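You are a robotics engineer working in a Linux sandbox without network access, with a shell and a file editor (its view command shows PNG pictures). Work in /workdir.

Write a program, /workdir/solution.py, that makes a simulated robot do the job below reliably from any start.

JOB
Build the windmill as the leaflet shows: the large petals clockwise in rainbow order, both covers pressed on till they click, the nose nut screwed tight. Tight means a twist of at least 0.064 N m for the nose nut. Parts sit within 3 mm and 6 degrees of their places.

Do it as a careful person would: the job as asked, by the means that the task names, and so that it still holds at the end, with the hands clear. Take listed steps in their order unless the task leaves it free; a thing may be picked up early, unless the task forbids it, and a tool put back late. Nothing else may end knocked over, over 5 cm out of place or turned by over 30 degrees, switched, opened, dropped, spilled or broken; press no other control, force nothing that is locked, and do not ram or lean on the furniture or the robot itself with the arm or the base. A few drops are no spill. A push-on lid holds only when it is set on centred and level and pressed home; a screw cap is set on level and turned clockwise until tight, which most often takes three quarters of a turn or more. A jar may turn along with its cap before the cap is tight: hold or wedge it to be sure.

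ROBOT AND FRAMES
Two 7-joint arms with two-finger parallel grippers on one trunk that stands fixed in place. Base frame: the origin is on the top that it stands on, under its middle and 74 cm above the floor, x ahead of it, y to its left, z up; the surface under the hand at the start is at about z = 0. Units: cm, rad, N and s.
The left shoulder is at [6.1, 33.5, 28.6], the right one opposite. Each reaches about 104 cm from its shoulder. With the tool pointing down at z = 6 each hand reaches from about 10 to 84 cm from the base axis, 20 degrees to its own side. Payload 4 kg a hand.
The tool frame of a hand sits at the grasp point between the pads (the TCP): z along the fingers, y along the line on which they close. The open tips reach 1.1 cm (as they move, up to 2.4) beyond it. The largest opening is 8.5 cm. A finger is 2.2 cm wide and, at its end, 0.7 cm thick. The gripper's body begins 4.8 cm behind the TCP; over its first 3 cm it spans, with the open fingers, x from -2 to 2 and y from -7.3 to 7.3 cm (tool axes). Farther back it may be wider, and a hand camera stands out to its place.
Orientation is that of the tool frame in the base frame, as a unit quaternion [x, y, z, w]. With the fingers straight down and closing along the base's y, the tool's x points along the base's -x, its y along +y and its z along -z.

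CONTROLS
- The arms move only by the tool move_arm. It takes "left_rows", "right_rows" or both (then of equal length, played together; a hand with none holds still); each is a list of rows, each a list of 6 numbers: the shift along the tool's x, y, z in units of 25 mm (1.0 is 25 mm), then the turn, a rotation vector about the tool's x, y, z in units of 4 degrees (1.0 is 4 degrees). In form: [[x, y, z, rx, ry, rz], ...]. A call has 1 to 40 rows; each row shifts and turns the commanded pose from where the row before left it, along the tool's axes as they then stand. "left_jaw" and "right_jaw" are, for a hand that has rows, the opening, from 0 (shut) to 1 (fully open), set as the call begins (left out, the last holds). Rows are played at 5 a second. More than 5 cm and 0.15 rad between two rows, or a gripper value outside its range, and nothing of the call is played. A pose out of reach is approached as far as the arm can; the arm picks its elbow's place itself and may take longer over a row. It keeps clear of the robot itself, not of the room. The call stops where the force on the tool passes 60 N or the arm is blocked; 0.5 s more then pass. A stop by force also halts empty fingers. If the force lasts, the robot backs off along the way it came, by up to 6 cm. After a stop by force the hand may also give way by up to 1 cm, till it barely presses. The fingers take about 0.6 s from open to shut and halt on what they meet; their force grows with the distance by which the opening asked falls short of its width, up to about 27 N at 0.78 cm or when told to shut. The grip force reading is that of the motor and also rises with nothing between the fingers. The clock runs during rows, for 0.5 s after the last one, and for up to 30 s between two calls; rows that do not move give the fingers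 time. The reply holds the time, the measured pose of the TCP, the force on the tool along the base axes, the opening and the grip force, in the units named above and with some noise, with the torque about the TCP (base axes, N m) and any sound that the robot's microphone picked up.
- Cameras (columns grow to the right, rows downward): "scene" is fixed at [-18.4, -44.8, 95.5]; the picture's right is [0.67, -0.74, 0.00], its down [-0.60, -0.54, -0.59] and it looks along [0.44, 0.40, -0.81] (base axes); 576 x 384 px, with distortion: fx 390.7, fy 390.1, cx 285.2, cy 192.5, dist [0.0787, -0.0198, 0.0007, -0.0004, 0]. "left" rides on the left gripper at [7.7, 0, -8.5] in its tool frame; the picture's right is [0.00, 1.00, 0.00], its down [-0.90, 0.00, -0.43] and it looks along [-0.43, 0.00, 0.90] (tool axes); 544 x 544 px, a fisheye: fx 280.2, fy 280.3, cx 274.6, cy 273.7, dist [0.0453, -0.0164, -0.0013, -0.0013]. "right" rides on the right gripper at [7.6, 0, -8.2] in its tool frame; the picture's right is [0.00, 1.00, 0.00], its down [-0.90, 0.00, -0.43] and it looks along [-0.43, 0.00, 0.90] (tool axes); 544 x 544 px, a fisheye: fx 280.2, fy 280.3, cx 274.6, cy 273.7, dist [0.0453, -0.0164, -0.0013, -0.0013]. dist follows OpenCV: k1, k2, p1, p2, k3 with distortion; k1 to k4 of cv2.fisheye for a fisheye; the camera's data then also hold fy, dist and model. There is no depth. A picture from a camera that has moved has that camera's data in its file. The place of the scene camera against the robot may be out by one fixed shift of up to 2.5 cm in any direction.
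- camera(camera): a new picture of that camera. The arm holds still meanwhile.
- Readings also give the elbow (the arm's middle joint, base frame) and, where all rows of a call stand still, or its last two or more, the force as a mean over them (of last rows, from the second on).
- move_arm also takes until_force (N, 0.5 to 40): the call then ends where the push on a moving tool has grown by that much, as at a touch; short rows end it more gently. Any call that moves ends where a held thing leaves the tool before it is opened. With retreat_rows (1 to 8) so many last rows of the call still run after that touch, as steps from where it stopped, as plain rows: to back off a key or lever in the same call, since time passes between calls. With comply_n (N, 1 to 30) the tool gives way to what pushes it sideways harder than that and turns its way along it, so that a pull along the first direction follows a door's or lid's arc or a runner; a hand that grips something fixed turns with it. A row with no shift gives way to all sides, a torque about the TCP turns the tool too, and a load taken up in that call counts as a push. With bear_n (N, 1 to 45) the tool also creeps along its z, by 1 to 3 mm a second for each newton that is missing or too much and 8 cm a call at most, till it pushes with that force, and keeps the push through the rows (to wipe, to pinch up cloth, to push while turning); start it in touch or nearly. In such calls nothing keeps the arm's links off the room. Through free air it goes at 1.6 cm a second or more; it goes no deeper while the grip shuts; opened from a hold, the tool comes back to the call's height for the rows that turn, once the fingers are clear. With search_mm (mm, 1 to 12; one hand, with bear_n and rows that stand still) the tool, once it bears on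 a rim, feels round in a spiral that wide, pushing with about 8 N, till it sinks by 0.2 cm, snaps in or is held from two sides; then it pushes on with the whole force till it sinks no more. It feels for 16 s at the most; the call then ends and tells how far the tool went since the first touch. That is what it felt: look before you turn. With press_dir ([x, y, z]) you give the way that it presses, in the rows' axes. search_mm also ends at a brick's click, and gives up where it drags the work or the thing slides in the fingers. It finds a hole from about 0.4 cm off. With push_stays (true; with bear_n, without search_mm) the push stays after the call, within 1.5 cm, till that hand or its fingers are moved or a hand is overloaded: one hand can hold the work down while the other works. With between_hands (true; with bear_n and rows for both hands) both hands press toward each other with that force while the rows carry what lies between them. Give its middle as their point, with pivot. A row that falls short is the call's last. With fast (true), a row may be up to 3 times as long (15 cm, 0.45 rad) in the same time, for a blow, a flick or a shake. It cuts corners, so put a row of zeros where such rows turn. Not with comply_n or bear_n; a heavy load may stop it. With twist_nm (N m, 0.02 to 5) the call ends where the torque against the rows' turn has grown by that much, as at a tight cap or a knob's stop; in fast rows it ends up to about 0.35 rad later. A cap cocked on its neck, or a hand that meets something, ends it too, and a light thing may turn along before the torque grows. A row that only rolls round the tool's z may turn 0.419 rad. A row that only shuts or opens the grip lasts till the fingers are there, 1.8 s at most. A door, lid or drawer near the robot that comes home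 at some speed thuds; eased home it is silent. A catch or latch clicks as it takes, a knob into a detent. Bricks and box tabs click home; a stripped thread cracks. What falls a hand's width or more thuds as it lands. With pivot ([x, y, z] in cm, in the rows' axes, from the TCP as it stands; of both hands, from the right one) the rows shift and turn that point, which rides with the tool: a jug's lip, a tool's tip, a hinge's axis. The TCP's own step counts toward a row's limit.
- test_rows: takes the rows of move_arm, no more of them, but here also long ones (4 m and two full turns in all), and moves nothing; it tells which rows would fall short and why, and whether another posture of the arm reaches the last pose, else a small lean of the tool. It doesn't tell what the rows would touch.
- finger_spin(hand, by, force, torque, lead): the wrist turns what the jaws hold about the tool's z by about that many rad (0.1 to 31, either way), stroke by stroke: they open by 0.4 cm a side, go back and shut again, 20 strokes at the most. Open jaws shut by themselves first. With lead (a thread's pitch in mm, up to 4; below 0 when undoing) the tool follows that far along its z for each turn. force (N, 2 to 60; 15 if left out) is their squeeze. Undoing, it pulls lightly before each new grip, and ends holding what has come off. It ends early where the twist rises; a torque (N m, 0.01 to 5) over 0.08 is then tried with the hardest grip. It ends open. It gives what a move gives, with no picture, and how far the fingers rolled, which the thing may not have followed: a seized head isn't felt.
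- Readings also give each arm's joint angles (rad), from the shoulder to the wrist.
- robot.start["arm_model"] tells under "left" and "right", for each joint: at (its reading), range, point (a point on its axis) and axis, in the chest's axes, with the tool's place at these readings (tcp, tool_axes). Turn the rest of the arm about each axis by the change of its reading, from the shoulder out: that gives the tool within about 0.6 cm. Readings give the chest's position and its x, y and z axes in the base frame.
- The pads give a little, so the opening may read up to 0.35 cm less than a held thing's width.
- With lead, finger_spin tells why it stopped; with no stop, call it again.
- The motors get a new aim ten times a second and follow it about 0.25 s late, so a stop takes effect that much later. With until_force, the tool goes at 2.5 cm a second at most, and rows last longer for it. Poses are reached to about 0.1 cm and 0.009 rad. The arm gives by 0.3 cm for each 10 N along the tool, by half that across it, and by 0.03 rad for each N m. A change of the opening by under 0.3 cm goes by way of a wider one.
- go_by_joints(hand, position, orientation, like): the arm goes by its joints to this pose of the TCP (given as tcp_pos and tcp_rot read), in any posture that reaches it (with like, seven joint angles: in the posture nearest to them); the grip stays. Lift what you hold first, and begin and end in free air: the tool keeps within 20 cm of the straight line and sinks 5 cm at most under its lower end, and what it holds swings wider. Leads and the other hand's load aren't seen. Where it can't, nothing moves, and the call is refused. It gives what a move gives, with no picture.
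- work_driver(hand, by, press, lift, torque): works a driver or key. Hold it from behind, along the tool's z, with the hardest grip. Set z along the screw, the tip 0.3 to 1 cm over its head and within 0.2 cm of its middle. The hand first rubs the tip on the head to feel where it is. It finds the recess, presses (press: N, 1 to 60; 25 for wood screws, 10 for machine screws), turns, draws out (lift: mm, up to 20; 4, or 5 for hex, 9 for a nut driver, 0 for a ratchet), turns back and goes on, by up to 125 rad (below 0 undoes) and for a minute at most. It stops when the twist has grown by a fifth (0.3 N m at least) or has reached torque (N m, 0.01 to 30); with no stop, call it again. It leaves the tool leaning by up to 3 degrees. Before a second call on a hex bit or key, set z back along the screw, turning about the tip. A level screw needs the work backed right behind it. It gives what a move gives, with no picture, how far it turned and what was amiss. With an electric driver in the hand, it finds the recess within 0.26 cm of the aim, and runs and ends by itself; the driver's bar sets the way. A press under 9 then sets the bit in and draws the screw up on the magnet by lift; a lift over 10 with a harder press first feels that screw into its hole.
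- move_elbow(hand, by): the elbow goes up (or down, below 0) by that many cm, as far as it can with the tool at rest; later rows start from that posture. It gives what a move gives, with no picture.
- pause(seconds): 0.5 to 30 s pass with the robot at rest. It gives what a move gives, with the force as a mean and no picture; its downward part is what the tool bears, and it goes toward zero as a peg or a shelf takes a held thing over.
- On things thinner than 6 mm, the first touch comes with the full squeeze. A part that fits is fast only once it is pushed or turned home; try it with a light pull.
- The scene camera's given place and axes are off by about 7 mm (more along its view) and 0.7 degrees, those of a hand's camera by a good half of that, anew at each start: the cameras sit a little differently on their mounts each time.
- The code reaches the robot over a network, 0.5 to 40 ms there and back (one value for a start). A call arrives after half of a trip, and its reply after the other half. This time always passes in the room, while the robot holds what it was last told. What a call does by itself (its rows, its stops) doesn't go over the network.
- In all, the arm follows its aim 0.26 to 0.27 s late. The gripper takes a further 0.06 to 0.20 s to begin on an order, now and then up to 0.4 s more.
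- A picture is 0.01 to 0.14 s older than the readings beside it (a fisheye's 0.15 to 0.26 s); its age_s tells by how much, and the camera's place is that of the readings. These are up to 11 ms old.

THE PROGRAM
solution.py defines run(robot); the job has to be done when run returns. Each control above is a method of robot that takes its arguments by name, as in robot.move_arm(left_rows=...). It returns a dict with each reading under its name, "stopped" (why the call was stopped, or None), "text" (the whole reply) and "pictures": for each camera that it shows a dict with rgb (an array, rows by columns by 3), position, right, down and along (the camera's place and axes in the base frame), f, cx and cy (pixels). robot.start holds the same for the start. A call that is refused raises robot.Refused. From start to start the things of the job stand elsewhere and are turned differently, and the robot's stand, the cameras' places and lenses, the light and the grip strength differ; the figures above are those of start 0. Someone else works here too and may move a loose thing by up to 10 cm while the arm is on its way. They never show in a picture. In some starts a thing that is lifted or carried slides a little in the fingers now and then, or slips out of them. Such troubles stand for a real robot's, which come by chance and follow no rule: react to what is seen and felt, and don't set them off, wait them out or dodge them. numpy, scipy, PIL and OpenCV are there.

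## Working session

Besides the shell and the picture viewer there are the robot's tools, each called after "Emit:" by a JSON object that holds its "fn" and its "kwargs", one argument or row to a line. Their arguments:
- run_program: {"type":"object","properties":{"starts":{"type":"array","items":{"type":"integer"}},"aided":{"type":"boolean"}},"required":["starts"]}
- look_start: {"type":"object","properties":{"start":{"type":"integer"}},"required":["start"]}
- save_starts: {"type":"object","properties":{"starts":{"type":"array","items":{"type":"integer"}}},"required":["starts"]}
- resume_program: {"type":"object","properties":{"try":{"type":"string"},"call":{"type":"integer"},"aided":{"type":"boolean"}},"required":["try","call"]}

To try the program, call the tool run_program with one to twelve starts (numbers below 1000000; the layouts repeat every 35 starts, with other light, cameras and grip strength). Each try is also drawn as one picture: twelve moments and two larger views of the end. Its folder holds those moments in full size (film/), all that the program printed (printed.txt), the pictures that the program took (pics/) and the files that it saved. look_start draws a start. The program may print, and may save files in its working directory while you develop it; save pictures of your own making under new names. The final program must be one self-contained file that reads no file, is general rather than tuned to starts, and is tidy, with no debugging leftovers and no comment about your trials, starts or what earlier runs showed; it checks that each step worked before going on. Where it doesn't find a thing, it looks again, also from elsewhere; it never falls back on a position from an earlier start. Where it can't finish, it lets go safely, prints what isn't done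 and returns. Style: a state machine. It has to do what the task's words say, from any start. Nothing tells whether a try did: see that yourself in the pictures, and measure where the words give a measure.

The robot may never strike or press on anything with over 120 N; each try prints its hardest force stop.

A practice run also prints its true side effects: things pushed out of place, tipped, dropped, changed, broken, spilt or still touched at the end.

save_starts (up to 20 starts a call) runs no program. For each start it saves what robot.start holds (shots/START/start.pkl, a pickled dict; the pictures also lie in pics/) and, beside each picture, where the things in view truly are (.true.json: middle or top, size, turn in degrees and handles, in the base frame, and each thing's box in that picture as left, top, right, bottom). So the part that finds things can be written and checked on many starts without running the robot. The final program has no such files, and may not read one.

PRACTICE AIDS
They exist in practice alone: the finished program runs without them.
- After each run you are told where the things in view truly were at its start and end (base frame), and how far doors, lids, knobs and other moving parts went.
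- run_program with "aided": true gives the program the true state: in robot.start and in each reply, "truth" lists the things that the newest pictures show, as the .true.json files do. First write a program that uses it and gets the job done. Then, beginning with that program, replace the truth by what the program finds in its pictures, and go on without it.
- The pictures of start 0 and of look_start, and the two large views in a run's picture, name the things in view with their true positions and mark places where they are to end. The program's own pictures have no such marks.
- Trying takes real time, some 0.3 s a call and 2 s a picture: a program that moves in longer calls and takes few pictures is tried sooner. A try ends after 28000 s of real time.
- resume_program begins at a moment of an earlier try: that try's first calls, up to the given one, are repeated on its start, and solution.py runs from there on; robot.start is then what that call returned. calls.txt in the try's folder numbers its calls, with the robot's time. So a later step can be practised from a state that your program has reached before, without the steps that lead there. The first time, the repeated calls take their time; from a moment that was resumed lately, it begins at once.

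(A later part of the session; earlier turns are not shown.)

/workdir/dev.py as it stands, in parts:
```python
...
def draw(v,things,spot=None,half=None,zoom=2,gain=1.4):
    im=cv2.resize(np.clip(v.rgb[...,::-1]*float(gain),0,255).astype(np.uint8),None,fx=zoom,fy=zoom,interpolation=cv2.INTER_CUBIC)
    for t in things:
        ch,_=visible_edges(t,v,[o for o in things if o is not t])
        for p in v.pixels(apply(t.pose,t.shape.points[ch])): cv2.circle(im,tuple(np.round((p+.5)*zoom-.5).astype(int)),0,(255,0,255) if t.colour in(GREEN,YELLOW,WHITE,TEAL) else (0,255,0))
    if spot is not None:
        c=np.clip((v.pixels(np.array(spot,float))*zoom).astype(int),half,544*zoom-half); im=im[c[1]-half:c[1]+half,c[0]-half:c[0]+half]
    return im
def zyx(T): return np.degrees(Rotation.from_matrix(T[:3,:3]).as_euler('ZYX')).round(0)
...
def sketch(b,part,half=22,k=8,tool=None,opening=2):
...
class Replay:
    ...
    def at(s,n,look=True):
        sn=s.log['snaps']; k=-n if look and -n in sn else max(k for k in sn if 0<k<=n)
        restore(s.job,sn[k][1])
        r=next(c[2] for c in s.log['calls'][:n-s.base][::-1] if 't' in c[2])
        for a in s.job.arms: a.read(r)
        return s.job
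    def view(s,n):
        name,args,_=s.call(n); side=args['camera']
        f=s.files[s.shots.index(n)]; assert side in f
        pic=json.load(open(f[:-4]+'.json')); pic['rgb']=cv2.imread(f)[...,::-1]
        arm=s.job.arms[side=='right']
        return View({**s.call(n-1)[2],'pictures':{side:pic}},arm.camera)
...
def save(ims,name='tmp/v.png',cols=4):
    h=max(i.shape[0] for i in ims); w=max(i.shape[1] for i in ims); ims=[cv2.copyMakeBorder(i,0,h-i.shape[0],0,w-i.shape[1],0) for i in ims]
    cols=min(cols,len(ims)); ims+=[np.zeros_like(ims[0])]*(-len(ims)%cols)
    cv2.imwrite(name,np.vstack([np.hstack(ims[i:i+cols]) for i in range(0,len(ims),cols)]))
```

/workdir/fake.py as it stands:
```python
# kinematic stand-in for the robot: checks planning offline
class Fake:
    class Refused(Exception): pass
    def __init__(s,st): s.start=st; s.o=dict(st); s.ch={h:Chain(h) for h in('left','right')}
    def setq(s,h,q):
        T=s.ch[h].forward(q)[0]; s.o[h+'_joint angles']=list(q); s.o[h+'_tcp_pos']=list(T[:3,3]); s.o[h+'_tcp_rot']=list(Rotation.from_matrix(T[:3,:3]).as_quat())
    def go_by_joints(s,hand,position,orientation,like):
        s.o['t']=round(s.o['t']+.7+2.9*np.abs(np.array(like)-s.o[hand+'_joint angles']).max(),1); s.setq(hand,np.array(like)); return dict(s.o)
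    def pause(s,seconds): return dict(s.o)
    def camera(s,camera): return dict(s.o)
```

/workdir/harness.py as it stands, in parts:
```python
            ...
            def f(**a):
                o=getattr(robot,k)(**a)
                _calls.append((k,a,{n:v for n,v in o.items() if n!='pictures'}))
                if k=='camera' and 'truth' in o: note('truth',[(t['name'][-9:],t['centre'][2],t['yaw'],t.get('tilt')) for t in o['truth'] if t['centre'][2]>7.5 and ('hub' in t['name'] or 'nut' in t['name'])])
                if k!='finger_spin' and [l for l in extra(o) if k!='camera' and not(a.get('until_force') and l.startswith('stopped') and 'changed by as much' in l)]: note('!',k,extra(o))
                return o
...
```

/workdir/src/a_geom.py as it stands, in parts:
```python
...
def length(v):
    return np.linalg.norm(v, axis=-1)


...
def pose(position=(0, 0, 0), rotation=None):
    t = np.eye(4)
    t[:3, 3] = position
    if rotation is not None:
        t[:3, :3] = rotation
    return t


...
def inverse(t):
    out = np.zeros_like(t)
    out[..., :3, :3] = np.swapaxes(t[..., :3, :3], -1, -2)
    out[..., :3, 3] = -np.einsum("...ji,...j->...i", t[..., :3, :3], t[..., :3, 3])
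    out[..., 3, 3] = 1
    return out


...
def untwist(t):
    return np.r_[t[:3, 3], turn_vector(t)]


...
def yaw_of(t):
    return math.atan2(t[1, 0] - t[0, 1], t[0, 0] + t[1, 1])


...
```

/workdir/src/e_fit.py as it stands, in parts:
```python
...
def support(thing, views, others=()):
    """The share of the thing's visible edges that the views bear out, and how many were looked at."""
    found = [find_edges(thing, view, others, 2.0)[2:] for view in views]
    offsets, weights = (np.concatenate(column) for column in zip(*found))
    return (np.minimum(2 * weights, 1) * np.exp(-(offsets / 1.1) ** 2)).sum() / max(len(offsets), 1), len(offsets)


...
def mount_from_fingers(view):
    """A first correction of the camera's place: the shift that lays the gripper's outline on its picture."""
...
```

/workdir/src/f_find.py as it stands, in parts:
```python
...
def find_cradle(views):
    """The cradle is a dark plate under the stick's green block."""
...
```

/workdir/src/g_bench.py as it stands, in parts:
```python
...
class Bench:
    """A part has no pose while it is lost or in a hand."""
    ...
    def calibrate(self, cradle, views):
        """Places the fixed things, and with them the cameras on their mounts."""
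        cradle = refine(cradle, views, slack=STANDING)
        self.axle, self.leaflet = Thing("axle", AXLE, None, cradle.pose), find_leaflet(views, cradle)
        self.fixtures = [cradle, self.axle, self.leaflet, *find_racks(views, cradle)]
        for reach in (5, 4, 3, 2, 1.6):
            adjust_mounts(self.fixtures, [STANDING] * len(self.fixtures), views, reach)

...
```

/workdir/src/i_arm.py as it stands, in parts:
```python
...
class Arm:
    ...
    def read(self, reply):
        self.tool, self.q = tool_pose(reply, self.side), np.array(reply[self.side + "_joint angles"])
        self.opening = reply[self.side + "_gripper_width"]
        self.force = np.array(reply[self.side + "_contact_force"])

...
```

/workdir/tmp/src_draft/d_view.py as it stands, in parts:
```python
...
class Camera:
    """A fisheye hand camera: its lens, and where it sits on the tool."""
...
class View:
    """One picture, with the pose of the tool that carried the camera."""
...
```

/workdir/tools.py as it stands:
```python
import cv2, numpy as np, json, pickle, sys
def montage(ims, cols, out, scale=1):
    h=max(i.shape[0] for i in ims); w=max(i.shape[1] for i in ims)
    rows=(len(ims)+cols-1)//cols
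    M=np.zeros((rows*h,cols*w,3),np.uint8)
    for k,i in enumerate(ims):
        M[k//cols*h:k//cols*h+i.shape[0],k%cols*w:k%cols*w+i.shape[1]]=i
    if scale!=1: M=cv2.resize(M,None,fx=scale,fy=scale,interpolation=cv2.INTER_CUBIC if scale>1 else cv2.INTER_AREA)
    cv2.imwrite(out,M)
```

Emit:
{"fn": "run_program", "kwargs": {
  "starts": [3,5,7,9,13,15]
}}

```text
start 3: the program ran to its end; ended at 479 s after 237 calls; force stops 0; side effects: none; picture: runs/015_start3/film.png
truly, at the start (base frame, cm): axle collar middle [28.0, 50.0, 0.7], turned -120.0 degrees; large hub middle [14.9, 66.9, 2.0], turned -6.0 degrees; large petal middle [17.1, 47.3, 1.2], turned 145.0 degrees; large petal middle [4.1, 13.5, 1.2], turned -57.0 degrees; large petal middle [19.1, 22.5, 1.2], turned -166.0 degrees; large petal middle [39.1, 46.7, 1.2], turned 125.0 degrees; large petal middle [27.6, -1.3, 1.6], turned 12.0 degrees; large petal middle [28.9, 33.4, 1.2], turned -8.0 degrees; small hub middle [29.7, -23.9, 2.0], turned -46.0 degrees; small petal middle [54.0, -3.5, 1.4], turned 90.0 degrees; small petal middle [49.6, -12.9, 1.4], turned 7.0 degrees; small petal middle [38.1, 8.8, 1.4], turned 179.0 degrees; large hub cover middle [31.6, 63.5, 0.8], turned -144.0 degrees; small hub cover middle [8.6, -15.7, 0.8], turned -152.0 degrees; nose nut middle [33.2, 15.4, 0.9], turned 17.0 degrees; leaflet middle [58.1, 47.6, 13.3], turned -90.0 degrees
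truly, at the end (base frame, cm): large hub middle [29.0, 21.9, 6.0], turned -135.0 degrees; large petal middle [17.1, 47.3, 1.2], turned 145.0 degrees; large petal middle [4.1, 13.5, 1.2], turned -57.0 degrees; large petal middle [19.1, 22.5, 1.2], turned -166.0 degrees; large petal middle [39.1, 46.7, 1.2], turned 125.0 degrees; large petal middle [27.6, -1.3, 1.6], turned 12.0 degrees; large petal middle [17.1, 64.0, 1.2], turned 60.0 degrees; small hub middle [29.7, -23.9, 2.0], turned -46.0 degrees; small petal middle [54.0, -3.5, 1.4], turned 90.0 degrees; small petal middle [52.9, 10.1, 1.4], turned 151.0 degrees; large hub cover middle [31.6, 63.5, 0.8], turned -144.0 degrees; small hub cover middle [8.6, -15.7, 0.8], turned -152.0 degrees; nose nut middle [38.0, -10.7, 0.9], turned -11.0 degrees; windmill stick middle [42.1, 22.0, 8.0], turned -90.0 degrees
red petal: there is no way to pick it up
red petal: there is no way to pick it up
red petal: there is no way to pick it up
red petal: there is no way to pick it up
red petal: there is no way to pick it up
red petal: there is no way to pick it up

start 5: the program ran to its end; ended at 1932 s after 904 calls; force stops 0; side effects: none; picture: runs/015_start5/film.png
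truly, at the start (base frame, cm): axle collar middle [39.4, -12.7, 0.7], turned -81.0 degrees; large hub middle [32.7, 39.9, 2.0], turned 33.0 degrees; large petal middle [33.6, 20.6, 2.9], turned 90.0 degrees; large petal middle [6.4, -18.0, 1.2], turned -71.0 degrees; large petal middle [55.2, -41.6, 1.2], turned 74.0 degrees; large petal middle [44.9, 20.7, 1.2], turned 96.0 degrees; large petal middle [20.0, -1.5, 1.2], turned 51.0 degrees; large petal middle [22.1, 22.1, 1.2], turned -116.0 degrees; small hub middle [32.5, -32.0, 2.0], turned -39.0 degrees; small petal middle [19.9, -19.1, 1.4], turned -139.0 degrees; small petal middle [37.6, -22.2, 0.9], turned -52.0 degrees; small petal middle [44.9, 5.3, 1.4], turned 176.0 degrees; large hub cover middle [45.8, 36.4, 0.8], turned 92.0 degrees; small hub cover middle [17.3, -49.2, 0.8], turned -134.0 degrees; nose nut middle [39.6, 6.0, 0.9], turned 68.0 degrees; leaflet middle [63.8, 23.6, 13.3], turned -94.0 degrees
truly, at the end (base frame, cm): large hub middle [34.1, -3.0, 6.0], turned 34.0 degrees; large petal middle [40.6, 1.2, 6.4], turned 34.0 degrees; large petal middle [41.0, -6.6, 6.4], turned -26.0 degrees; large petal middle [34.4, -10.8, 6.4], turned -86.0 degrees; large petal middle [27.5, -7.2, 6.4], turned -146.0 degrees; large petal middle [27.1, 0.6, 6.4], turned 154.0 degrees; large petal middle [33.7, 4.8, 6.4], turned 94.0 degrees; small hub middle [34.1, -3.0, 11.1], turned -34.0 degrees; small petal middle [29.8, -5.2, 11.1], turned -154.0 degrees; small petal middle [34.3, 1.8, 11.1], turned 86.0 degrees; small petal middle [38.1, -5.6, 11.1], turned -34.0 degrees; large hub cover middle [34.1, -3.0, 8.3], turned 48.0 degrees; small hub cover middle [34.1, -3.0, 13.4], turned 17.0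 degrees; nose nut middle [34.0, -3.0, 15.2], turned 73.0 degrees
green petal: it has slipped out of the fingers
purple petal: the left arm has no free way
purple petal: the left arm has no free way
The windmill is built.

start 7: the program ran to its end; ended at 1640 s after 778 calls; force stops 0; side effects: none; picture: runs/015_start7/film.png
truly, at the start (base frame, cm): axle collar middle [10.2, 0.8, 0.7], turned -120.0 degrees; large hub middle [38.9, 33.2, 2.0], turned -77.0 degrees; large petal middle [28.2, 34.8, 1.2], turned -90.0 degrees; large petal middle [17.2, -21.4, 1.2], turned 162.0 degrees; large petal middle [21.4, 7.6, 1.2], turned 69.0 degrees; large petal middle [40.5, 18.7, 1.6], turned 88.0 degrees; large petal middle [33.4, -14.6, 1.8], turned -101.0 degrees; large petal middle [2.1, 14.6, 1.2], turned -142.0 degrees; small hub middle [30.8, -50.0, 2.0], turned 7.0 degrees; small petal middle [43.6, -39.2, 1.4], turned 82.0 degrees; small petal middle [20.3, -10.2, 1.4], turned -34.0 degrees; small petal middle [55.9, -8.9, 1.4], turned -35.0 degrees; large hub cover middle [18.3, 41.7, 0.8], turned 76.0 degrees; small hub cover middle [28.5, -34.3, 0.8], turned 27.0 degrees; nose nut middle [43.2, -31.6, 0.9], turned 120.0 degrees; windmill stick middle [42.1, 2.0, 8.0], turned -90.0 degrees
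truly, at the end (base frame, cm): large hub middle [29.0, 2.0, 6.0], turned -44.0 degrees; large petal middle [21.5, -0.1, 6.4], turned -164.0 degrees; large petal middle [23.4, 7.5, 6.4], turned 136.0 degrees; large petal middle [30.9, 9.6, 6.4], turned 76.0 degrees; large petal middle [36.5, 4.1, 6.4], turned 16.0 degrees; large petal middle [34.6, -3.5, 6.4], turned -44.0 degrees; large petal middle [27.1, -5.6, 6.4], turned -104.0 degrees; small hub middle [29.0, 2.0, 11.1], turned 90.0 degrees; small petal middle [33.2, -0.3, 11.1], turned -30.0 degrees; small petal middle [24.8, -0.4, 11.1], turned -150.0 degrees; small petal middle [28.9, 6.8, 11.1], turned 90.0 degrees; large hub cover middle [29.0, 2.0, 8.3], turned 113.0 degrees; small hub cover middle [29.0, 2.0, 13.4], turned 68.0 degrees; nose nut middle [29.0, 2.0, 15.2], turned 172.0 degrees
The windmill is built.

start 9: the program ran to its end; ended at 623 s after 323 calls; force stops 0; side effects: none; picture: runs/015_start9/film.png
truly, at the start (base frame, cm): axle collar middle [8.2, -25.0, 0.7], turned 115.0 degrees; large hub middle [33.3, 16.7, 2.0], turned 109.0 degrees; large petal middle [44.1, 1.6, 1.2], turned 164.0 degrees; large petal middle [45.5, -61.3, 1.2], turned -54.0 degrees; large petal middle [20.8, -41.1, 1.2], turned -150.0 degrees; large petal middle [35.9, -13.9, 1.2], turned 103.0 degrees; large petal middle [14.1, -9.1, 1.2], turned 167.0 degrees; large petal middle [27.5, 0.0, 1.4], turned 159.0 degrees; small hub middle [21.4, -73.8, 2.0], turned 159.0 degrees; small petal middle [40.8, -38.7, 1.0], turned 42.0 degrees; small petal middle [62.8, -48.3, 1.4], turned -40.0 degrees; small petal middle [58.2, -30.8, 1.4], turned -28.0 degrees; large hub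 cover middle [46.2, 23.9, 0.8], turned -11.0 degrees; small hub cover middle [37.6, -30.9, 0.8], turned -77.0 degrees; nose nut middle [28.4, -61.5, 0.9], turned -89.0 degrees; leaflet middle [64.2, 6.6, 13.3], turned -93.0 degrees
truly, at the end (base frame, cm): large hub middle [34.0, -23.0, 6.0], turned 122.0 degrees; large petal middle [26.2, -23.1, 6.3], turned -178.0 degrees; large petal middle [29.9, -16.3, 6.2], turned 122.0 degrees; large petal middle [37.8, -16.1, 6.3], turned 62.0 degrees; large petal middle [35.9, -13.9, 1.2], turned 103.0 degrees; large petal middle [14.1, -9.1, 1.2], turned 167.0 degrees; large petal middle [27.5, 0.0, 1.4], turned 159.0 degrees; small hub middle [21.4, -73.8, 2.0], turned 159.0 degrees; small petal middle [40.8, -38.7, 1.0], turned 42.0 degrees; small petal middle [62.8, -48.3, 1.4], turned -40.0 degrees; small petal middle [58.2, -30.8, 1.4], turned -28.0 degrees; large hub cover middle [46.2, 23.9, 0.8], turned -11.0 degrees; small hub cover middle [32.1, -53.0, 0.8], turned -106.0 degrees; nose nut middle [28.4, -61.5, 0.9], turned -89.0 degrees; windmill stick middle [47.1, -23.0, 8.0], turned -90.0 degrees; leaflet middle [64.2, 6.6, 13.3], turned -93.0 degrees
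green petal: there is no way to pick it up
green petal: there is no way to pick it up
green petal: there is no way to pick it up
green petal: there is no way to pick it up
green petal: there is no way to pick it up
green petal: there is no way to pick it up

start 13: the program ran to its end; ended at 1434 s after 816 calls; force stops 0; side effects: mill petal large is still touched; mill petal large is still touched; picture: runs/015_start13/film.png
truly, at the start (base frame, cm): axle collar middle [25.6, 17.0, 0.7], turned -143.0 degrees; large hub middle [11.8, 17.8, 2.0], turned 117.0 degrees; large petal middle [30.2, 31.7, 1.2], turned 164.0 degrees; large petal middle [57.4, -22.9, 1.2], turned -85.0 degrees; large petal middle [44.7, -5.5, 1.5], turned -99.0 degrees; large petal middle [43.5, 39.4, 1.2], turned -90.0 degrees; large petal middle [29.4, -13.9, 1.9], turned 105.0 degrees; large petal middle [13.2, 43.9, 1.2], turned -1.0 degrees; small hub middle [18.4, -31.7, 2.0], turned -106.0 degrees; small petal middle [35.6, -4.8, 1.4], turned 9.0 degrees; small petal middle [31.8, 16.8, 1.4], turned -71.0 degrees; small petal middle [22.5, 3.5, 1.4], turned -164.0 degrees; large hub cover middle [30.6, 44.5, 0.8], turned 10.0 degrees; small hub cover middle [31.6, -31.4, 0.8], turned 84.0 degrees; nose nut middle [43.0, 15.2, 0.9], turned 122.0 degrees; windmill stick middle [47.1, 7.0, 8.0], turned -90.0 degrees
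truly, at the end (base frame, cm): large hub middle [34.0, 7.1, 6.0], turned 79.0 degrees; large petal middle [26.6, 4.7, 6.4], turned -161.0 degrees; large petal middle [28.4, 12.3, 6.3], turned 138.0 degrees; large petal middle [32.7, 14.3, 7.3], turned 98.0 degrees; large petal middle [43.5, 39.4, 1.2], turned -90.0 degrees; large petal middle [29.4, -13.9, 1.9], turned 105.0 degrees; large petal middle [13.2, 43.9, 1.2], turned -1.0 degrees; small hub middle [18.4, -31.7, 2.0], turned -106.0 degrees; small petal middle [59.2, -3.0, 2.2], turned 22.0 degrees; small petal middle [60.7, -1.4, 1.4], turned 104.0 degrees; small petal middle [13.5, -17.2, 1.4], turned -123.0 degrees; large hub cover middle [30.6, 44.5, 0.8], turned 10.0 degrees; small hub cover middle [31.6, -31.4, 0.8], turned 84.0 degrees; nose nut middle [41.2, -20.5, 0.9], turned 86.0 degrees; windmill stick middle [47.1, 7.1, 8.0], turned -90.0 degrees; leaflet middle [59.8, 33.9, 13.3], turned -89.0 degrees
collar: something is no longer where it was
yellow petal: something is no longer where it was
solution.py:846: RuntimeWarning: invalid value encountered in scalar power
  * unit(v.eye - spot)[2] ** 0.5 / length(v.eye - spot) for v in views])
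small petal 3: something is no longer where it was
small petal 3: something is no longer where it was
small petal 3: something is no longer where it was
orange petal: it does not go in
yellow petal: it does not go down into its seat
yellow petal: it does not go down into its seat
yellow petal: it does not go down into its seat

start 15: the program ran to its end; ended at 1614 s after 778 calls; force stops 0; side effects: none; picture: runs/015_start15/film.png
truly, at the start (base frame, cm): axle collar middle [18.0, 23.0, 0.7], turned -38.0 degrees; large hub middle [24.1, 57.4, 2.0], turned 11.0 degrees; large petal middle [39.9, 40.2, 1.9], turned -104.0 degrees; large petal middle [19.4, -15.6, 1.2], turned -18.0 degrees; large petal middle [59.5, 4.5, 1.2], turned -65.0 degrees; large petal middle [34.1, 26.6, 1.2], turned -100.0 degrees; large petal middle [45.9, -24.8, 1.2], turned -172.0 degrees; large petal middle [19.6, 38.9, 1.2], turned -168.0 degrees; small hub middle [32.0, -35.5, 2.0], turned -60.0 degrees; small petal middle [25.1, 4.5, 1.4], turned 13.0 degrees; small petal middle [32.1, 6.2, 1.4], turned -122.0 degrees; small petal middle [41.0, 9.9, 1.4], turned 94.0 degrees; large hub cover middle [46.1, 26.2, 0.8], turned 139.0 degrees; small hub cover middle [40.1, -10.9, 0.8], turned -172.0 degrees; nose nut middle [8.8, -12.6, 0.9], turned -172.0 degrees; leaflet middle [63.3, 42.0, 13.3], turned -89.0 degrees
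truly, at the end (base frame, cm): large hub middle [34.0, 17.0, 6.0], turned -76.0 degrees; large petal middle [35.7, 9.4, 6.4], turned -76.0 degrees; large petal middle [28.2, 11.7, 6.4], turned -136.0 degrees; large petal middle [26.5, 19.3, 6.4], turned 164.0 degrees; large petal middle [32.2, 24.6, 6.4], turned 104.0 degrees; large petal middle [39.7, 22.3, 6.4], turned 44.0 degrees; large petal middle [41.4, 14.7, 6.4], turned -16.0 degrees; small hub middle [34.0, 17.0, 11.1], turned 41.0 degrees; small petal middle [35.0, 12.3, 11.1], turned -79.0 degrees; small petal middle [29.4, 18.5, 11.1], turned 161.0 degrees; small petal middle [37.5, 20.2, 11.1], turned 41.0 degrees; large hub cover middle [34.0, 17.0, 8.3], turned 149.0 degrees; small hub cover middle [34.0, 17.0, 13.4], turned -147.0 degrees; nose nut middle [34.0, 17.0, 15.2], turned -108.0 degrees
The windmill is built.
```

```bash
cd /workdir && python3 summ.py 015_start5 015_start7 015_start15 | cut -c1-170
```

```text
== 015_start5
296 ! go_by_joints ['heard: thud', 'stopped (right hand): the held thing left the tool; the commanded pose is now the measured one'] <green petal right>
296 TROUBLE it has slipped out of the fingers 
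309 found green petal [28.246 2.772 0.615] 2.64 
309 PLAN green petal  right cost 21.7 w 1.56 dir [ 0. 0.95 -0.31] [28. 3. 1.] <green petal right>
368 find_hold 2 0.83 [ 0.09 -0.01 0.41 0. 0.07 0.01] <green petal left>
443 refused right [ 1.061 0.67 0. 1.588 -0.909 0.716 -1.676] [ 0.965 0.5 -0.011 1.54 0.147 1.276 0.653] <purple petal right>
453 TROUBLE the left arm has no free way 
460 TROUBLE the left arm has no free way 
471 find_hold 2 0.79 [ 0.36 -0.01 0.14 0.01 -0.31 0.01] 
596 PLAN small petal 1  right cost 39.0 w 1.56 dir [0. 0.74 0.67] [ 38. -22. 1.] <small petal 1 right>
651 find_hold 2 0.90 [ 0.02 -0.01 0.44 -0. -0.09 -0.01] <small petal 1 right>
860 thread [-0.7 0. ] STOP5 [-0.65 0.12 1.05 -0. -0. 0. ] <nose nut right>
865 thread [0. 0.] STOP9 [ 0.04 -0. 0.43 -0. -0.01 0. ] 
882 X 0.1 0.035 the twist at the wrist rose to the torque asked for None 
883 X 0.12 0.035 the twist at the wrist rose to the torque asked for None 
884 X 0.15 0.035 the twist at the wrist rose to the torque asked for None 
885 X 0.2 0.192 the twist at the wrist rose to the torque asked for None 
886 X 0.25 0.454 the twist at the wrist rose to the torque asked for None 
887 X 0.3 0.506 the twist at the wrist rose to the torque asked for None 
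888 X 0.4 1.501 None None 
889 X 0.5 1.501 None None 
903 real 2194 cpu 240 MB 853 
== 015_start7
385 hub 0.4 -0.007 [3.6 0.1 0. 0. 0. 0.4] <purple petal right>
395 hub 0.41 -0.01 [4.7 0.1 0. 0. 0. 0.4] 
472 gate 5.18 [0. 0.] STOP5 [ 0.14 0.06 5.17 0. -0. -0. ] <small hub right>
483 PLAN small petal 1  left cost 21.2 w 1.2 dir [0. 0.99 0.1 ] [56. -9. 1.] <small petal 1 left>
556 confirm 0.32 139 0.67 [-0.03 0.01 0.07 -0.01 0.01 0.01] <small petal 2 left>
620 refused left [ 0.986 0.574 -0.051 1.389 0.054 0.656 -0.696] [ 0.881 0.836 0. 1.717 -1.776 0.703 -2.333] <small petal 3 left>
735 thread [-0.18 0.68] STOP5 [ 0.4 0.5 1.03 -0. -0. 0. ] <nose nut right>
741 thread [0. 0.] STOP10 [-0.02 -0.06 0.43 0. -0. -0. ] 
755 X 0.1 0.035 the twist at the wrist rose to the torque asked for None 
756 X 0.12 0.035 the twist at the wrist rose to the torque asked for None 
757 X 0.15 0.035 the twist at the wrist rose to the torque asked for None 
758 X 0.2 0.14 the twist at the wrist rose to the torque asked for None 
759 X 0.25 0.035 the twist at the wrist rose to the torque asked for None 
760 X 0.3 0.297 the twist at the wrist rose to the torque asked for None 
761 X 0.4 0.506 the twist at the wrist rose to the torque asked for None 
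762 X 0.5 1.501 None None 
766 seated? nose nut 0.67 145 [-0.03 -0.09 0.43] [ 0.01 -0.01 -0.02] 
777 real 1824 cpu 200 MB 759 
== 015_start15
202 refused left [ 0.998 0.55 -0.079 1.475 0.351 1.073 2.168] [ 0.49 1.239 0.017 0.637 -0.924 1.268 0.819] <small petal 2 clearing left>
394 refused right [ 1.395 1.211 -0.045 0.365 0.223 1.473 0.358] [ 1.262 0.375 0.539 1.868 -0.994 0.576 -1.889] <purple petal right>
631 find_hold 2 0.76 [-0.01 -0. -0.2 -0.01 -0. -0. ] <small petal 3 right>
736 thread [ 0.35 -0.61] STOP4 [-0.34 -0.67 1.03 0. -0.01 -0.01] <nose nut left>
740 thread [0. 0.] STOP8 [-0.04 0.01 0.43 0. 0. -0. ] 
754 X 0.1 0.035 the twist at the wrist rose to the torque asked for None 
755 X 0.12 0.035 the twist at the wrist rose to the torque asked for None 
756 X 0.15 0.035 the twist at the wrist rose to the torque asked for None 
757 X 0.2 0.14 the twist at the wrist rose to the torque asked for None 
758 X 0.25 0.035 the twist at the wrist rose to the torque asked for None 
759 X 0.3 0.332 the twist at the wrist rose to the torque asked for None 
760 X 0.4 0.489 the twist at the wrist rose to the torque asked for None 
761 X 0.5 1.501 None None 
776 real 1707 cpu 177 MB 864 
```

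```bash
cd /workdir && python3 summ.py 015_start13 | cut -c1-170 | head -80; grep PLAN runs/015_start9/notes.txt runs/015_start3/notes.txt | cut -c1-150
```

```text
== 015_start13
43 confirm 0.24 116 0.40 [ 0.07 0.1 -0. 0. -0. 0.03] <collar right>
43 TROUBLE something is no longer where it was 
57 found collar [25.569 17.023 0.7 ] 0.0 
79 find_hold 2 0.60 [-0.04 -0.16 0.09 0.03 0. 0.02] <collar right>
88 gate 11.64 [0. 0.] STOP6 [ 0.09 0.01 11.48 -0. 0. -0. ] 
124 gate 10.24 [0. 0.] STOP6 [-0.08 0.04 10.21 0.01 0. -0. ] <large hub right>
126 gate 10.24 [0. 0.] STOP5 [-0.03 0.02 10.25 -0. 0. 0.01] 
131 gate 10.24 [0.14 0. ] STOP5 [ 0.06 0.04 10.25 0. 0. -0. ] 
152 TROUBLE something is no longer where it was <yellow petal clearing right>
163 found yellow petal [44.788 -5.636 1.249] 0.23 
288 found small petal 2 [59.209 -3.208 1.944] 1.39 <small petal 3 clearing left>
288 found small petal 3 [35.485 4.783 7.004] 0.9 
296 confirm 0.11 354 0.13 [ 0.1 -0.2 -0.38 -0.02 -0.2 0.11] <small petal 3 clearing right>
296 TROUBLE something is no longer where it was 
312 found small petal 3 [31.898 -1.099 15.893] 1.65 
322 confirm 0.00 85 0.10 [ 0.05 0.02 0.03 -0.01 -0. -0.02] <small petal 3 clearing right>
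322 TROUBLE something is no longer where it was 
413 found small petal 1 [ 13.401 -17.29 1.142] 1.4 <nose nut clearing left>
413 found small petal 3 [32.308 4.613 7.716] 2.53 
420 TROUBLE something is no longer where it was <small petal 3 clearing right>
495 hub 0.33 0.037 [0 0 0 0 0 0] <red petal right>
499 gate 1.71 [0. 0.] STOP6 [ 0.04 0.01 1.52 -0. -0. -0. ] 
502 gate 1.71 [0. 0.] STOP6 [ 0.06 0.07 1.52 -0. -0. -0. ] 
505 gate 1.71 [0.14 0. ] STOP5 [-0.14 0.08 1.56 -0. -0. -0. ] 
514 hub 0.38 -0.024 [0.9 0. 0. 0. 0. 0. ] 
535 hub not seen 0.25 <orange petal right>
537 gate 1.71 [0. 0.] STOP6 [-0.13 -0.01 1.63 0.01 0. -0. ] 
539 gate 1.71 [0. 0.] STOP6 [ 0.09 -0.05 1.62 -0. 0. -0. ] 
544 gate 1.71 [0.14 0. ] STOP5 [-0.11 -0.14 1.62 -0. 0. -0. ] 
549 gate 1.71 [-0.07 0.12] STOP5 [ 0.04 -0.11 1.61 0. 0. -0. ] 
554 gate 1.71 [-0.07 -0.12] STOP6 [0.09 0.15 1.61 0. 0. 0.01] 
556 gate 1.71 [ 0.07 -0.12] STOP5 [-0.09 0.04 1.62 0. -0. -0. ] 
561 gate 1.71 [0.07 0.12] STOP5 [-0.05 -0.14 1.61 0. 0. -0. ] 
565 gate 1.71 [-0.14 0. ] STOP5 [ 0.17 -0. 1.58 0. 0.01 0.01] 
570 gate 1.71 [0.28 0. ] STOP6 [-0.15 -0.19 1.63 -0. 0. 0. ] 
575 gate 1.71 [-0.14 0.24] STOP5 [ 0.3 -0.07 1.57 0. 0. 0. ] 
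579 gate 1.71 [-0.14 -0.24] STOP5 [0.02 0.22 1.61 0. 0. 0. ] 
584 gate 1.71 [ 0.14 -0.24] STOP5 [-0.14 0.09 1.64 -0. 0. -0.01] 
588 gate 1.71 [0.14 0.24] STOP5 [-0.03 -0.29 1.63 0. 0.01 0. ] 
593 gate 1.71 [-0.28 0. ] STOP6 [ 0.27 -0.01 1.59 0. 0.01 0. ] 
593 TROUBLE it does not go in 
601 hub not seen 0.25 
606 gate 1.71 [0. 0.] STOP6 [ 0.01 -0.06 1.6 -0. 0. 0. ] 
611 gate 1.71 [0. 0.] STOP6 [ 0.08 0.05 1.6 -0. 0. 0. ] 
614 gate 1.71 [0.14 0. ] STOP5 [-0.07 -0.15 1.62 0.01 0. 0. ] 
617 gate 1.71 [-0.07 0.12] STOP6 [ 0.09 -0.14 1.61 -0. 0. 0. ] 
622 gate 1.71 [-0.07 -0.12] STOP5 [ 0.02 0.05 1.59 -0. 0.01 -0.01] 
625 gate 1.71 [ 0.07 -0.12] STOP6 [ 0.02 0.09 1.6 -0. -0. 0. ] 
630 gate 1.71 [0.07 0.12] STOP5 [-0.04 -0.15 1.62 -0. -0. 0. ] 
635 gate 1.71 [-0.14 0. ] STOP5 [0.1 0.07 1.61 0.01 0. 0. ] 
639 gate 1.71 [0.28 0. ] STOP5 [-0.21 -0.2 1.62 -0. -0. -0.01] 
644 gate 1.71 [-0.14 0.24] STOP5 [ 0.24 -0.15 1.6 0. 0.01 0. ] 
649 gate 1.71 [-0.14 -0.24] STOP5 [ 0.02 0.26 1.59 0.01 -0. 0. ] 
651 gate 1.71 [ 0.14 -0.24] STOP5 [-0.29 0.13 1.61 -0. 0. -0.01] 
661 hub not seen 0.29 
661 seated? orange petal 0.88 222 [ 0.1 0.41 -0.14] [-0.02 0.06 0. ] 
681 hub 0.42 0.123 [1.8 0. 0. 0. 0. 0. ] <yellow petal right>
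686 gate 1.71 [0. 0.] STOP5 [ 0.12 0.03 1.82 -0. 0. 0. ] 
691 gate 1.72 [0. 0.] STOP5 [ 0.03 0. 1.82 -0. -0. 0. ] 
693 gate 1.72 [0.14 0. ] STOP5 [-0.04 -0.15 1.82 0. 0.01 0. ] 
695 gate 1.72 [-0.07 0.12] STOP5 [ 0.22 0.05 1.81 -0. -0. 0. ] 
700 gate 1.72 [-0.07 -0.12] STOP5 [-0.16 0.02 1.81 -0. -0.01 0. ] 
703 gate 1.72 [ 0.07 -0.12] STOP6 [ 0.05 -0.14 1.8 -0. -0. 0. ] 
705 gate 1.72 [0.07 0.12] STOP6 [ 0.07 -0.09 1.82 -0. 0.01 0. ] 
708 gate 1.72 [-0.14 0. ] STOP6 [ 0.01 0.17 1.83 -0. -0. -0. ] 
713 gate 1.73 [0.28 0. ] STOP5 [-0.06 -0.26 1.82 -0. 0.01 -0.01] 
715 gate 1.73 [-0.14 0.24] STOP5 [ 0.25 0.13 1.81 -0. -0. 0. ] 
732 TROUBLE it does not go down into its seat 
740 hub not seen 0.26 
743 gate 1.71 [0. 0.] STOP6 [-0.01 0.04 1.8 0. -0. 0. ] 
748 gate 1.71 [0. 0.] STOP6 [ 0.13 0.02 1.79 -0.01 0. 0. ] 
751 gate 1.71 [0.14 0. ] STOP6 [ 0.07 -0.2 1.82 -0. 0. -0. ] 
766 TROUBLE it does not go down into its seat 
802 hub not seen 0.24 <yellow petal left>
816 TROUBLE it does not go down into its seat 
816 stop 
816 real 1381 cpu 232 MB 661 
runs/015_start9/notes.txt:[37 76] PLAN collar  left cost 4.6 w 1.8 dir [ 0.67 -0. 0.74] [ 8. -25. 1.]
runs/015_start9/notes.txt:[81 165] PLAN large hub  left cost 1.1 w 2.2 dir [ 0.41 -0. 0.91] [33. 17. 2.]
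runs/015_start9/notes.txt:[121 222] PLAN small cover clearing right cost 2.9 w 2.36 dir [ 0.21 -0. 0.98] [ 38. -31. 1.]
runs/015_start9/notes.txt:[147 281] PLAN red petal  left cost 2.9 w 1.17 dir [ 0.21 -0. 0.98] [44. 2. 1.]
runs/015_start9/notes.txt:[183 332] PLAN orange petal  right cost 6.6 w 1.56 dir [-0. -0.59 0.81] [ 45. -61. 1.]
runs/015_start9/notes.txt:[218 388] PLAN yellow petal  right cost 24.5 w 1.56 dir [-0. -0. 1.] [ 21. -41. 1.]
runs/015_start9/notes.txt:[241 427] PLAN yellow petal  right cost 4.7 w 1.17 dir [ 0.21 -0. 0.98] [ 17. -56. 1.]
runs/015_start3/notes.txt:[34 67] PLAN collar  right cost 3.5 w 1.8 dir [ 0.54 -0. 0.84] [28. 50. 1.]
runs/015_start3/notes.txt:[71 151] PLAN large hub  left cost 1.6 w 2.2 dir [ 0.41 -0. 0.91] [15. 67. 2.]
runs/015_start3/notes.txt:[107 210] PLAN purple petal clearing left cost 3.7 w 1.17 dir [-0. -0. 1.] [29. 33. 1.]
runs/015_start3/notes.txt:[134 258] PLAN small petal 2 clearing right cost 2.5 w 0.2 dir [ 0.09 0.87 -0.48] [38. 9. 1.]
runs/015_start3/notes.txt:[161 304] PLAN nose nut clearing right cost 2.9 w 2.6 dir [-0. -0. 1.] [33. 15. 1.]
```

```bash
cd /workdir && cat > tmp/t9.py <<'E'
exec(open('/workdir/dev.py').read())
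ims=[]
for run,idx in (('015_start3',2),('015_start9',5)):
    rp=Replay(run); sn=sorted(k for k in rp.log['snaps'] if k>0)
    for k in sn[:1]+sn[-1:]:
        job=rp.at(k,False); p=job.bench.parts[idx]
        if p.pose is None: p.pose=last
        last=p.pose
        print(run,k,p.middle,zyx(p.pose))
        ims.append(sketch(job.bench,p,24,8))
save(ims,cols=4)
E
python3 tmp/t9.py
```

```text
015_start3 34 [17.106 47.225  1.167] [144.  12. -37.]
015_start3 237 [17.126 47.252  1.159] [144.  12. -37.]
015_start9 37 [ 35.953 -13.966   1.145] [102.  12. -38.]
015_start9 323 [ 35.949 -13.96    1.171] [102.  12. -37.]
```

View /workdir/tmp/v.png

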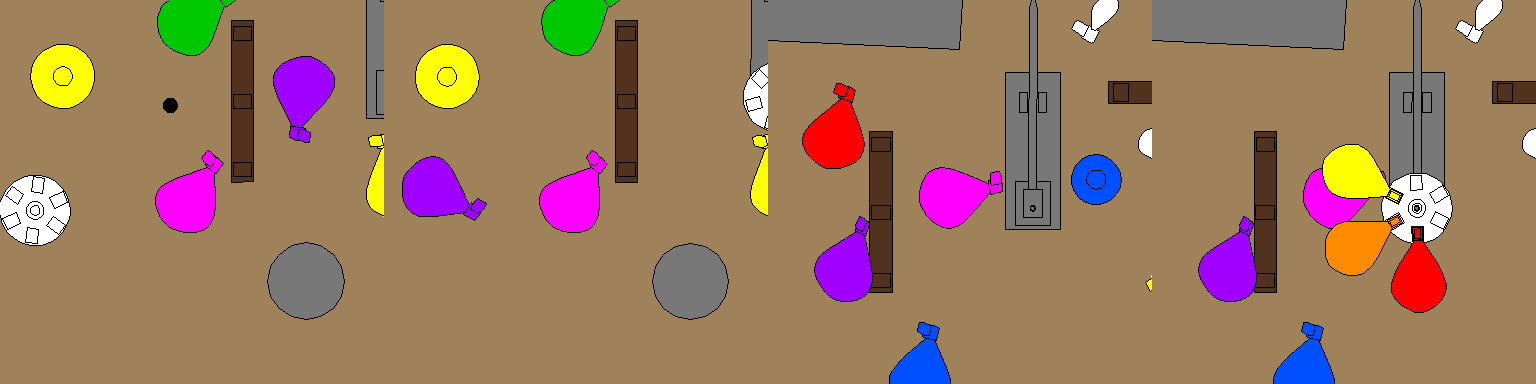

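```bash
cd /workdir && cat > tmp/t10.py <<'E'
exec(open('/workdir/dev.py').read())
rp=Replay('015_start13'); ims=[]
print(rp.shots)
for n in (43,133,495,535,661,681):
    n=min(rp.shots,key=lambda k:abs(k-n)); job=rp.at(n); v=rp.view(n); b=job.bench
    th=[p for p in b.parts if p.pose is not None]+b.fixtures[:2]+[a.carried for a in job.arms if a.load]
    ims.append(draw(v,th,b.foot+[0,0,5] if n>50 else b.parts[0].middle,300,3,1.0))
print(b.foot,[untwist(inverse(Camera(rp.log['start'],a.side).mount)@a.camera.mount) for a in job.arms])
save(ims,cols=3)
E
python3 tmp/t10.py
```

```text
[5, 8, 11, 14, 17, 23, 26, 29, 32, 35, 40, 43, 51, 54, 57, 63, 66, 73, 77, 84, 99, 104, 107, 114, 119, 142, 149, 152, 157, 160, 163, 170, 173, 183, 192, 198, 201, 211, 221, 226, 229, 239, 248, 253, 256, 266, 275, 281, 285, 288, 293, 296, 304, 308, 312, 319, 322, 328, 331, 334, 338, 341, 344, 348, 353, 358, 361, 364, 368, 373, 381, 384, 393, 401, 407, 410, 413, 417, 420, 429, 433, 436, 439, 442, 445, 449, 452, 458, 461, 464, 468, 473, 477, 480, 490, 495, 514, 519, 522, 530, 535, 597, 601, 661, 666, 669, 676, 681, 736, 740, 770, 778, 786, 789, 797, 802]
[33.741  6.666  0.   ] [array([ 0.548, -0.086,  0.02 ,  0.   , -0.   ,  0.001]), array([ 0.114,  0.046, -0.288, -0.01 ,  0.01 ,  0.004])]
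```

View /workdir/tmp/v.png

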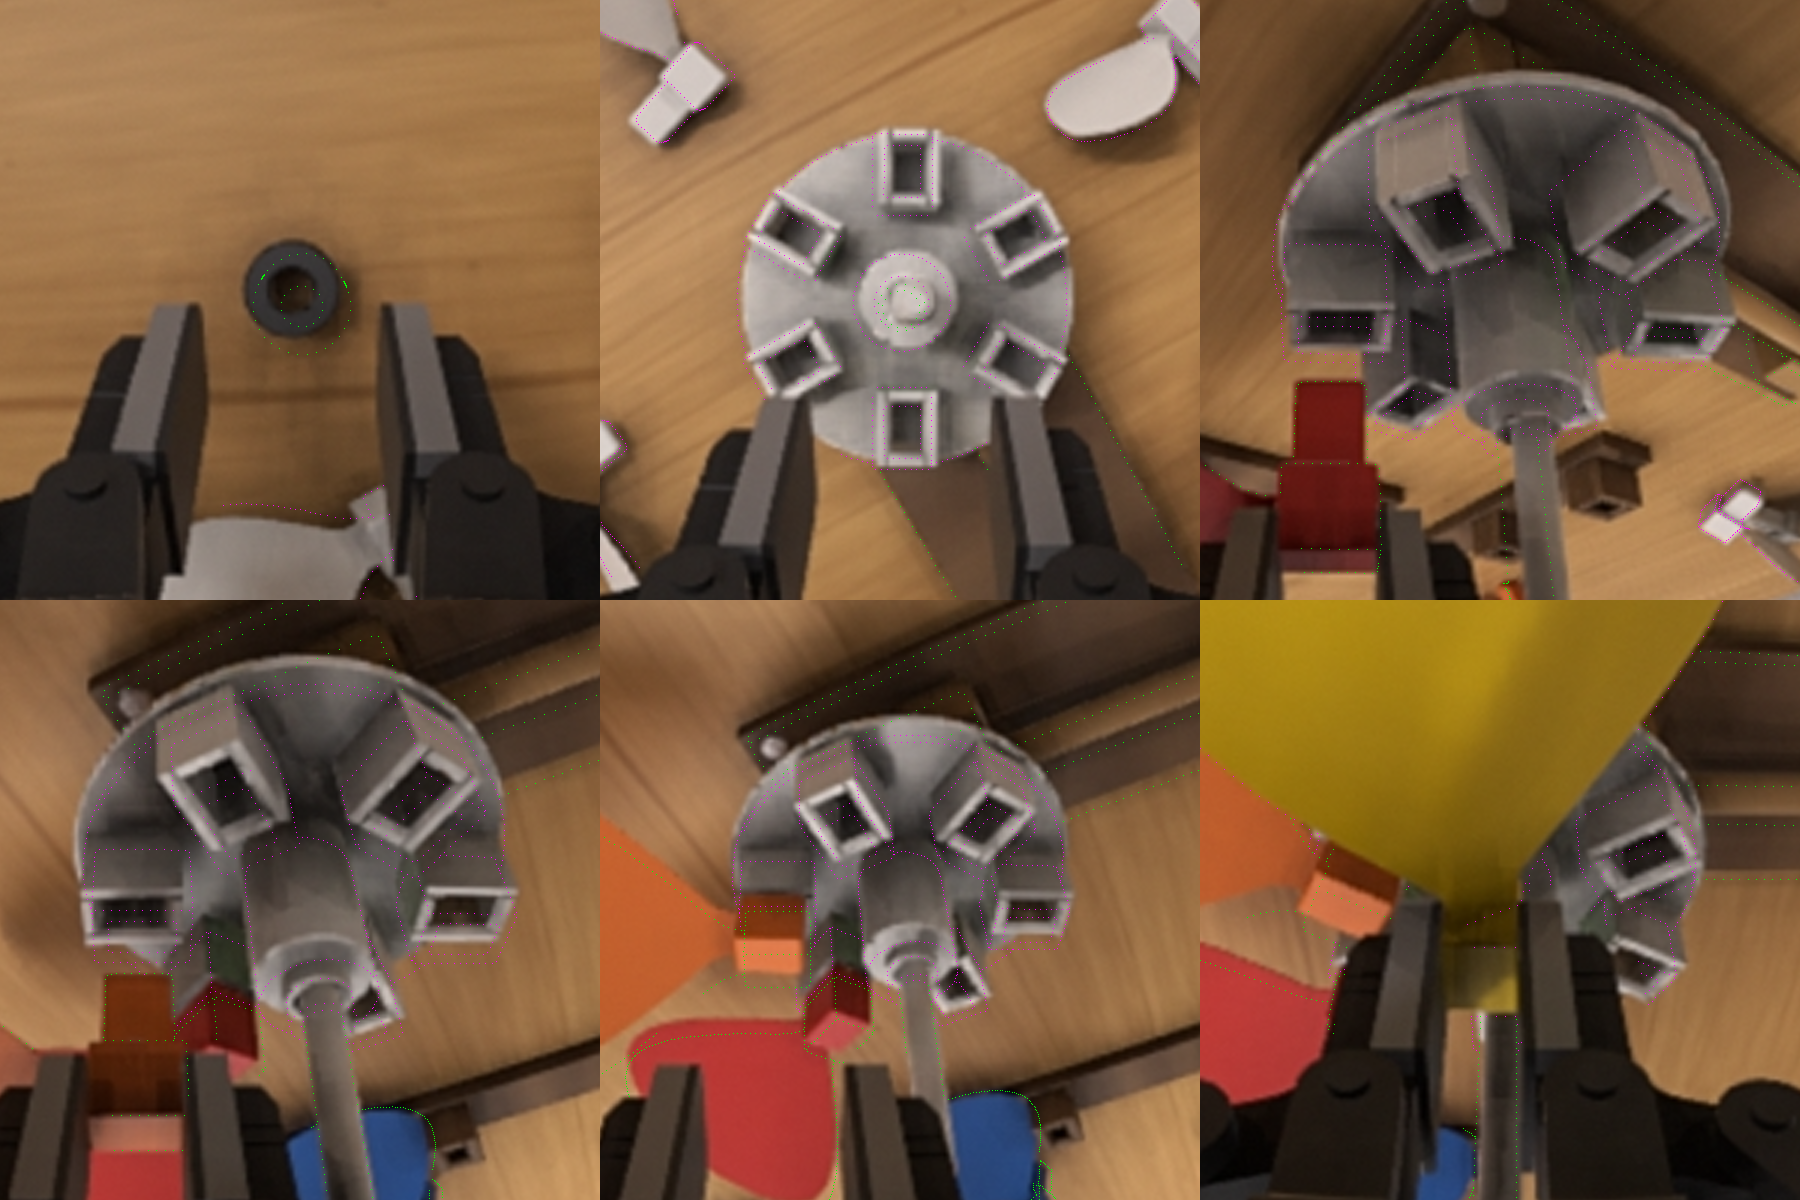

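```bash
cd /workdir && cat >> dev.py <<'E'
def survey_views(rp):
    "fresh cameras and all survey views of a run"
    for a in rp.job.arms: a.camera.mount=Camera(rp.log['start'],a.side).mount
    first=[View(rp.log['start'],a.camera) for a in rp.job.arms]
    for v in first: mount_from_fingers(v)
    k=min(k for k in rp.log['snaps'] if k>0)
    return first,[rp.view(n) for n in rp.shots if n<=k]
E
cat > tmp/t11.py <<'E'
exec(open('/workdir/dev.py').read())
rp=Replay('015_start13'); first,views=survey_views(rp)
M=[Camera(rp.log['start'],a.side).mount for a in rp.job.arms]
def mm(): return [untwist(inverse(m)@a.camera.mount) for m,a in zip(M,rp.job.arms)]
print(mm())
c=find_cradle(first); print(c.pose[:3,3],yaw_of(c.pose))
b=Bench(); b.calibrate(c,first+views); print(b.foot,yaw_of(b.axle.pose),[f.pose[:2,3] for f in b.fixtures],mm())
print([support(f,first+views,[o for o in b.fixtures if o is not f]) for f in b.fixtures])
ims=[draw(v,b.fixtures,b.foot+[0,0,5],230,3 if length(v.eye-b.foot)<35 else 4,1.3) for v in first+views]
save(ims,cols=4)
E
python3 tmp/t11.py
```

```text
[array([ 0.388, -0.223,  0.145,  0.   ,  0.   ,  0.   ]), array([ 0.388,  0.167, -0.2  ,  0.   ,  0.   ,  0.   ])]
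[33.685  6.617 -0.   ] -0.007250975370514782
[33.741  6.666  0.   ] 0.28328620336589605 [array([33.751,  6.87 ]), array([33.741,  6.666]), array([60.126, 33.868]), array([33.701, 26.026]), array([ 33.576, -12.164]), array([ 48.6  , -10.203])] [array([ 0.548, -0.086,  0.02 ,  0.   , -0.   ,  0.001]), array([ 0.114,  0.046, -0.288, -0.01 ,  0.01 ,  0.004])]
[(np.float64(0.5323279202899306), 6487), (np.float64(0.4414997026649298), 2317), (np.float64(0.39128354745939686), 961), (np.float64(0.46202170503938234), 5818), (np.float64(0.3257938424238036), 5737), (np.float64(0.27076604748017075), 4394)]
```

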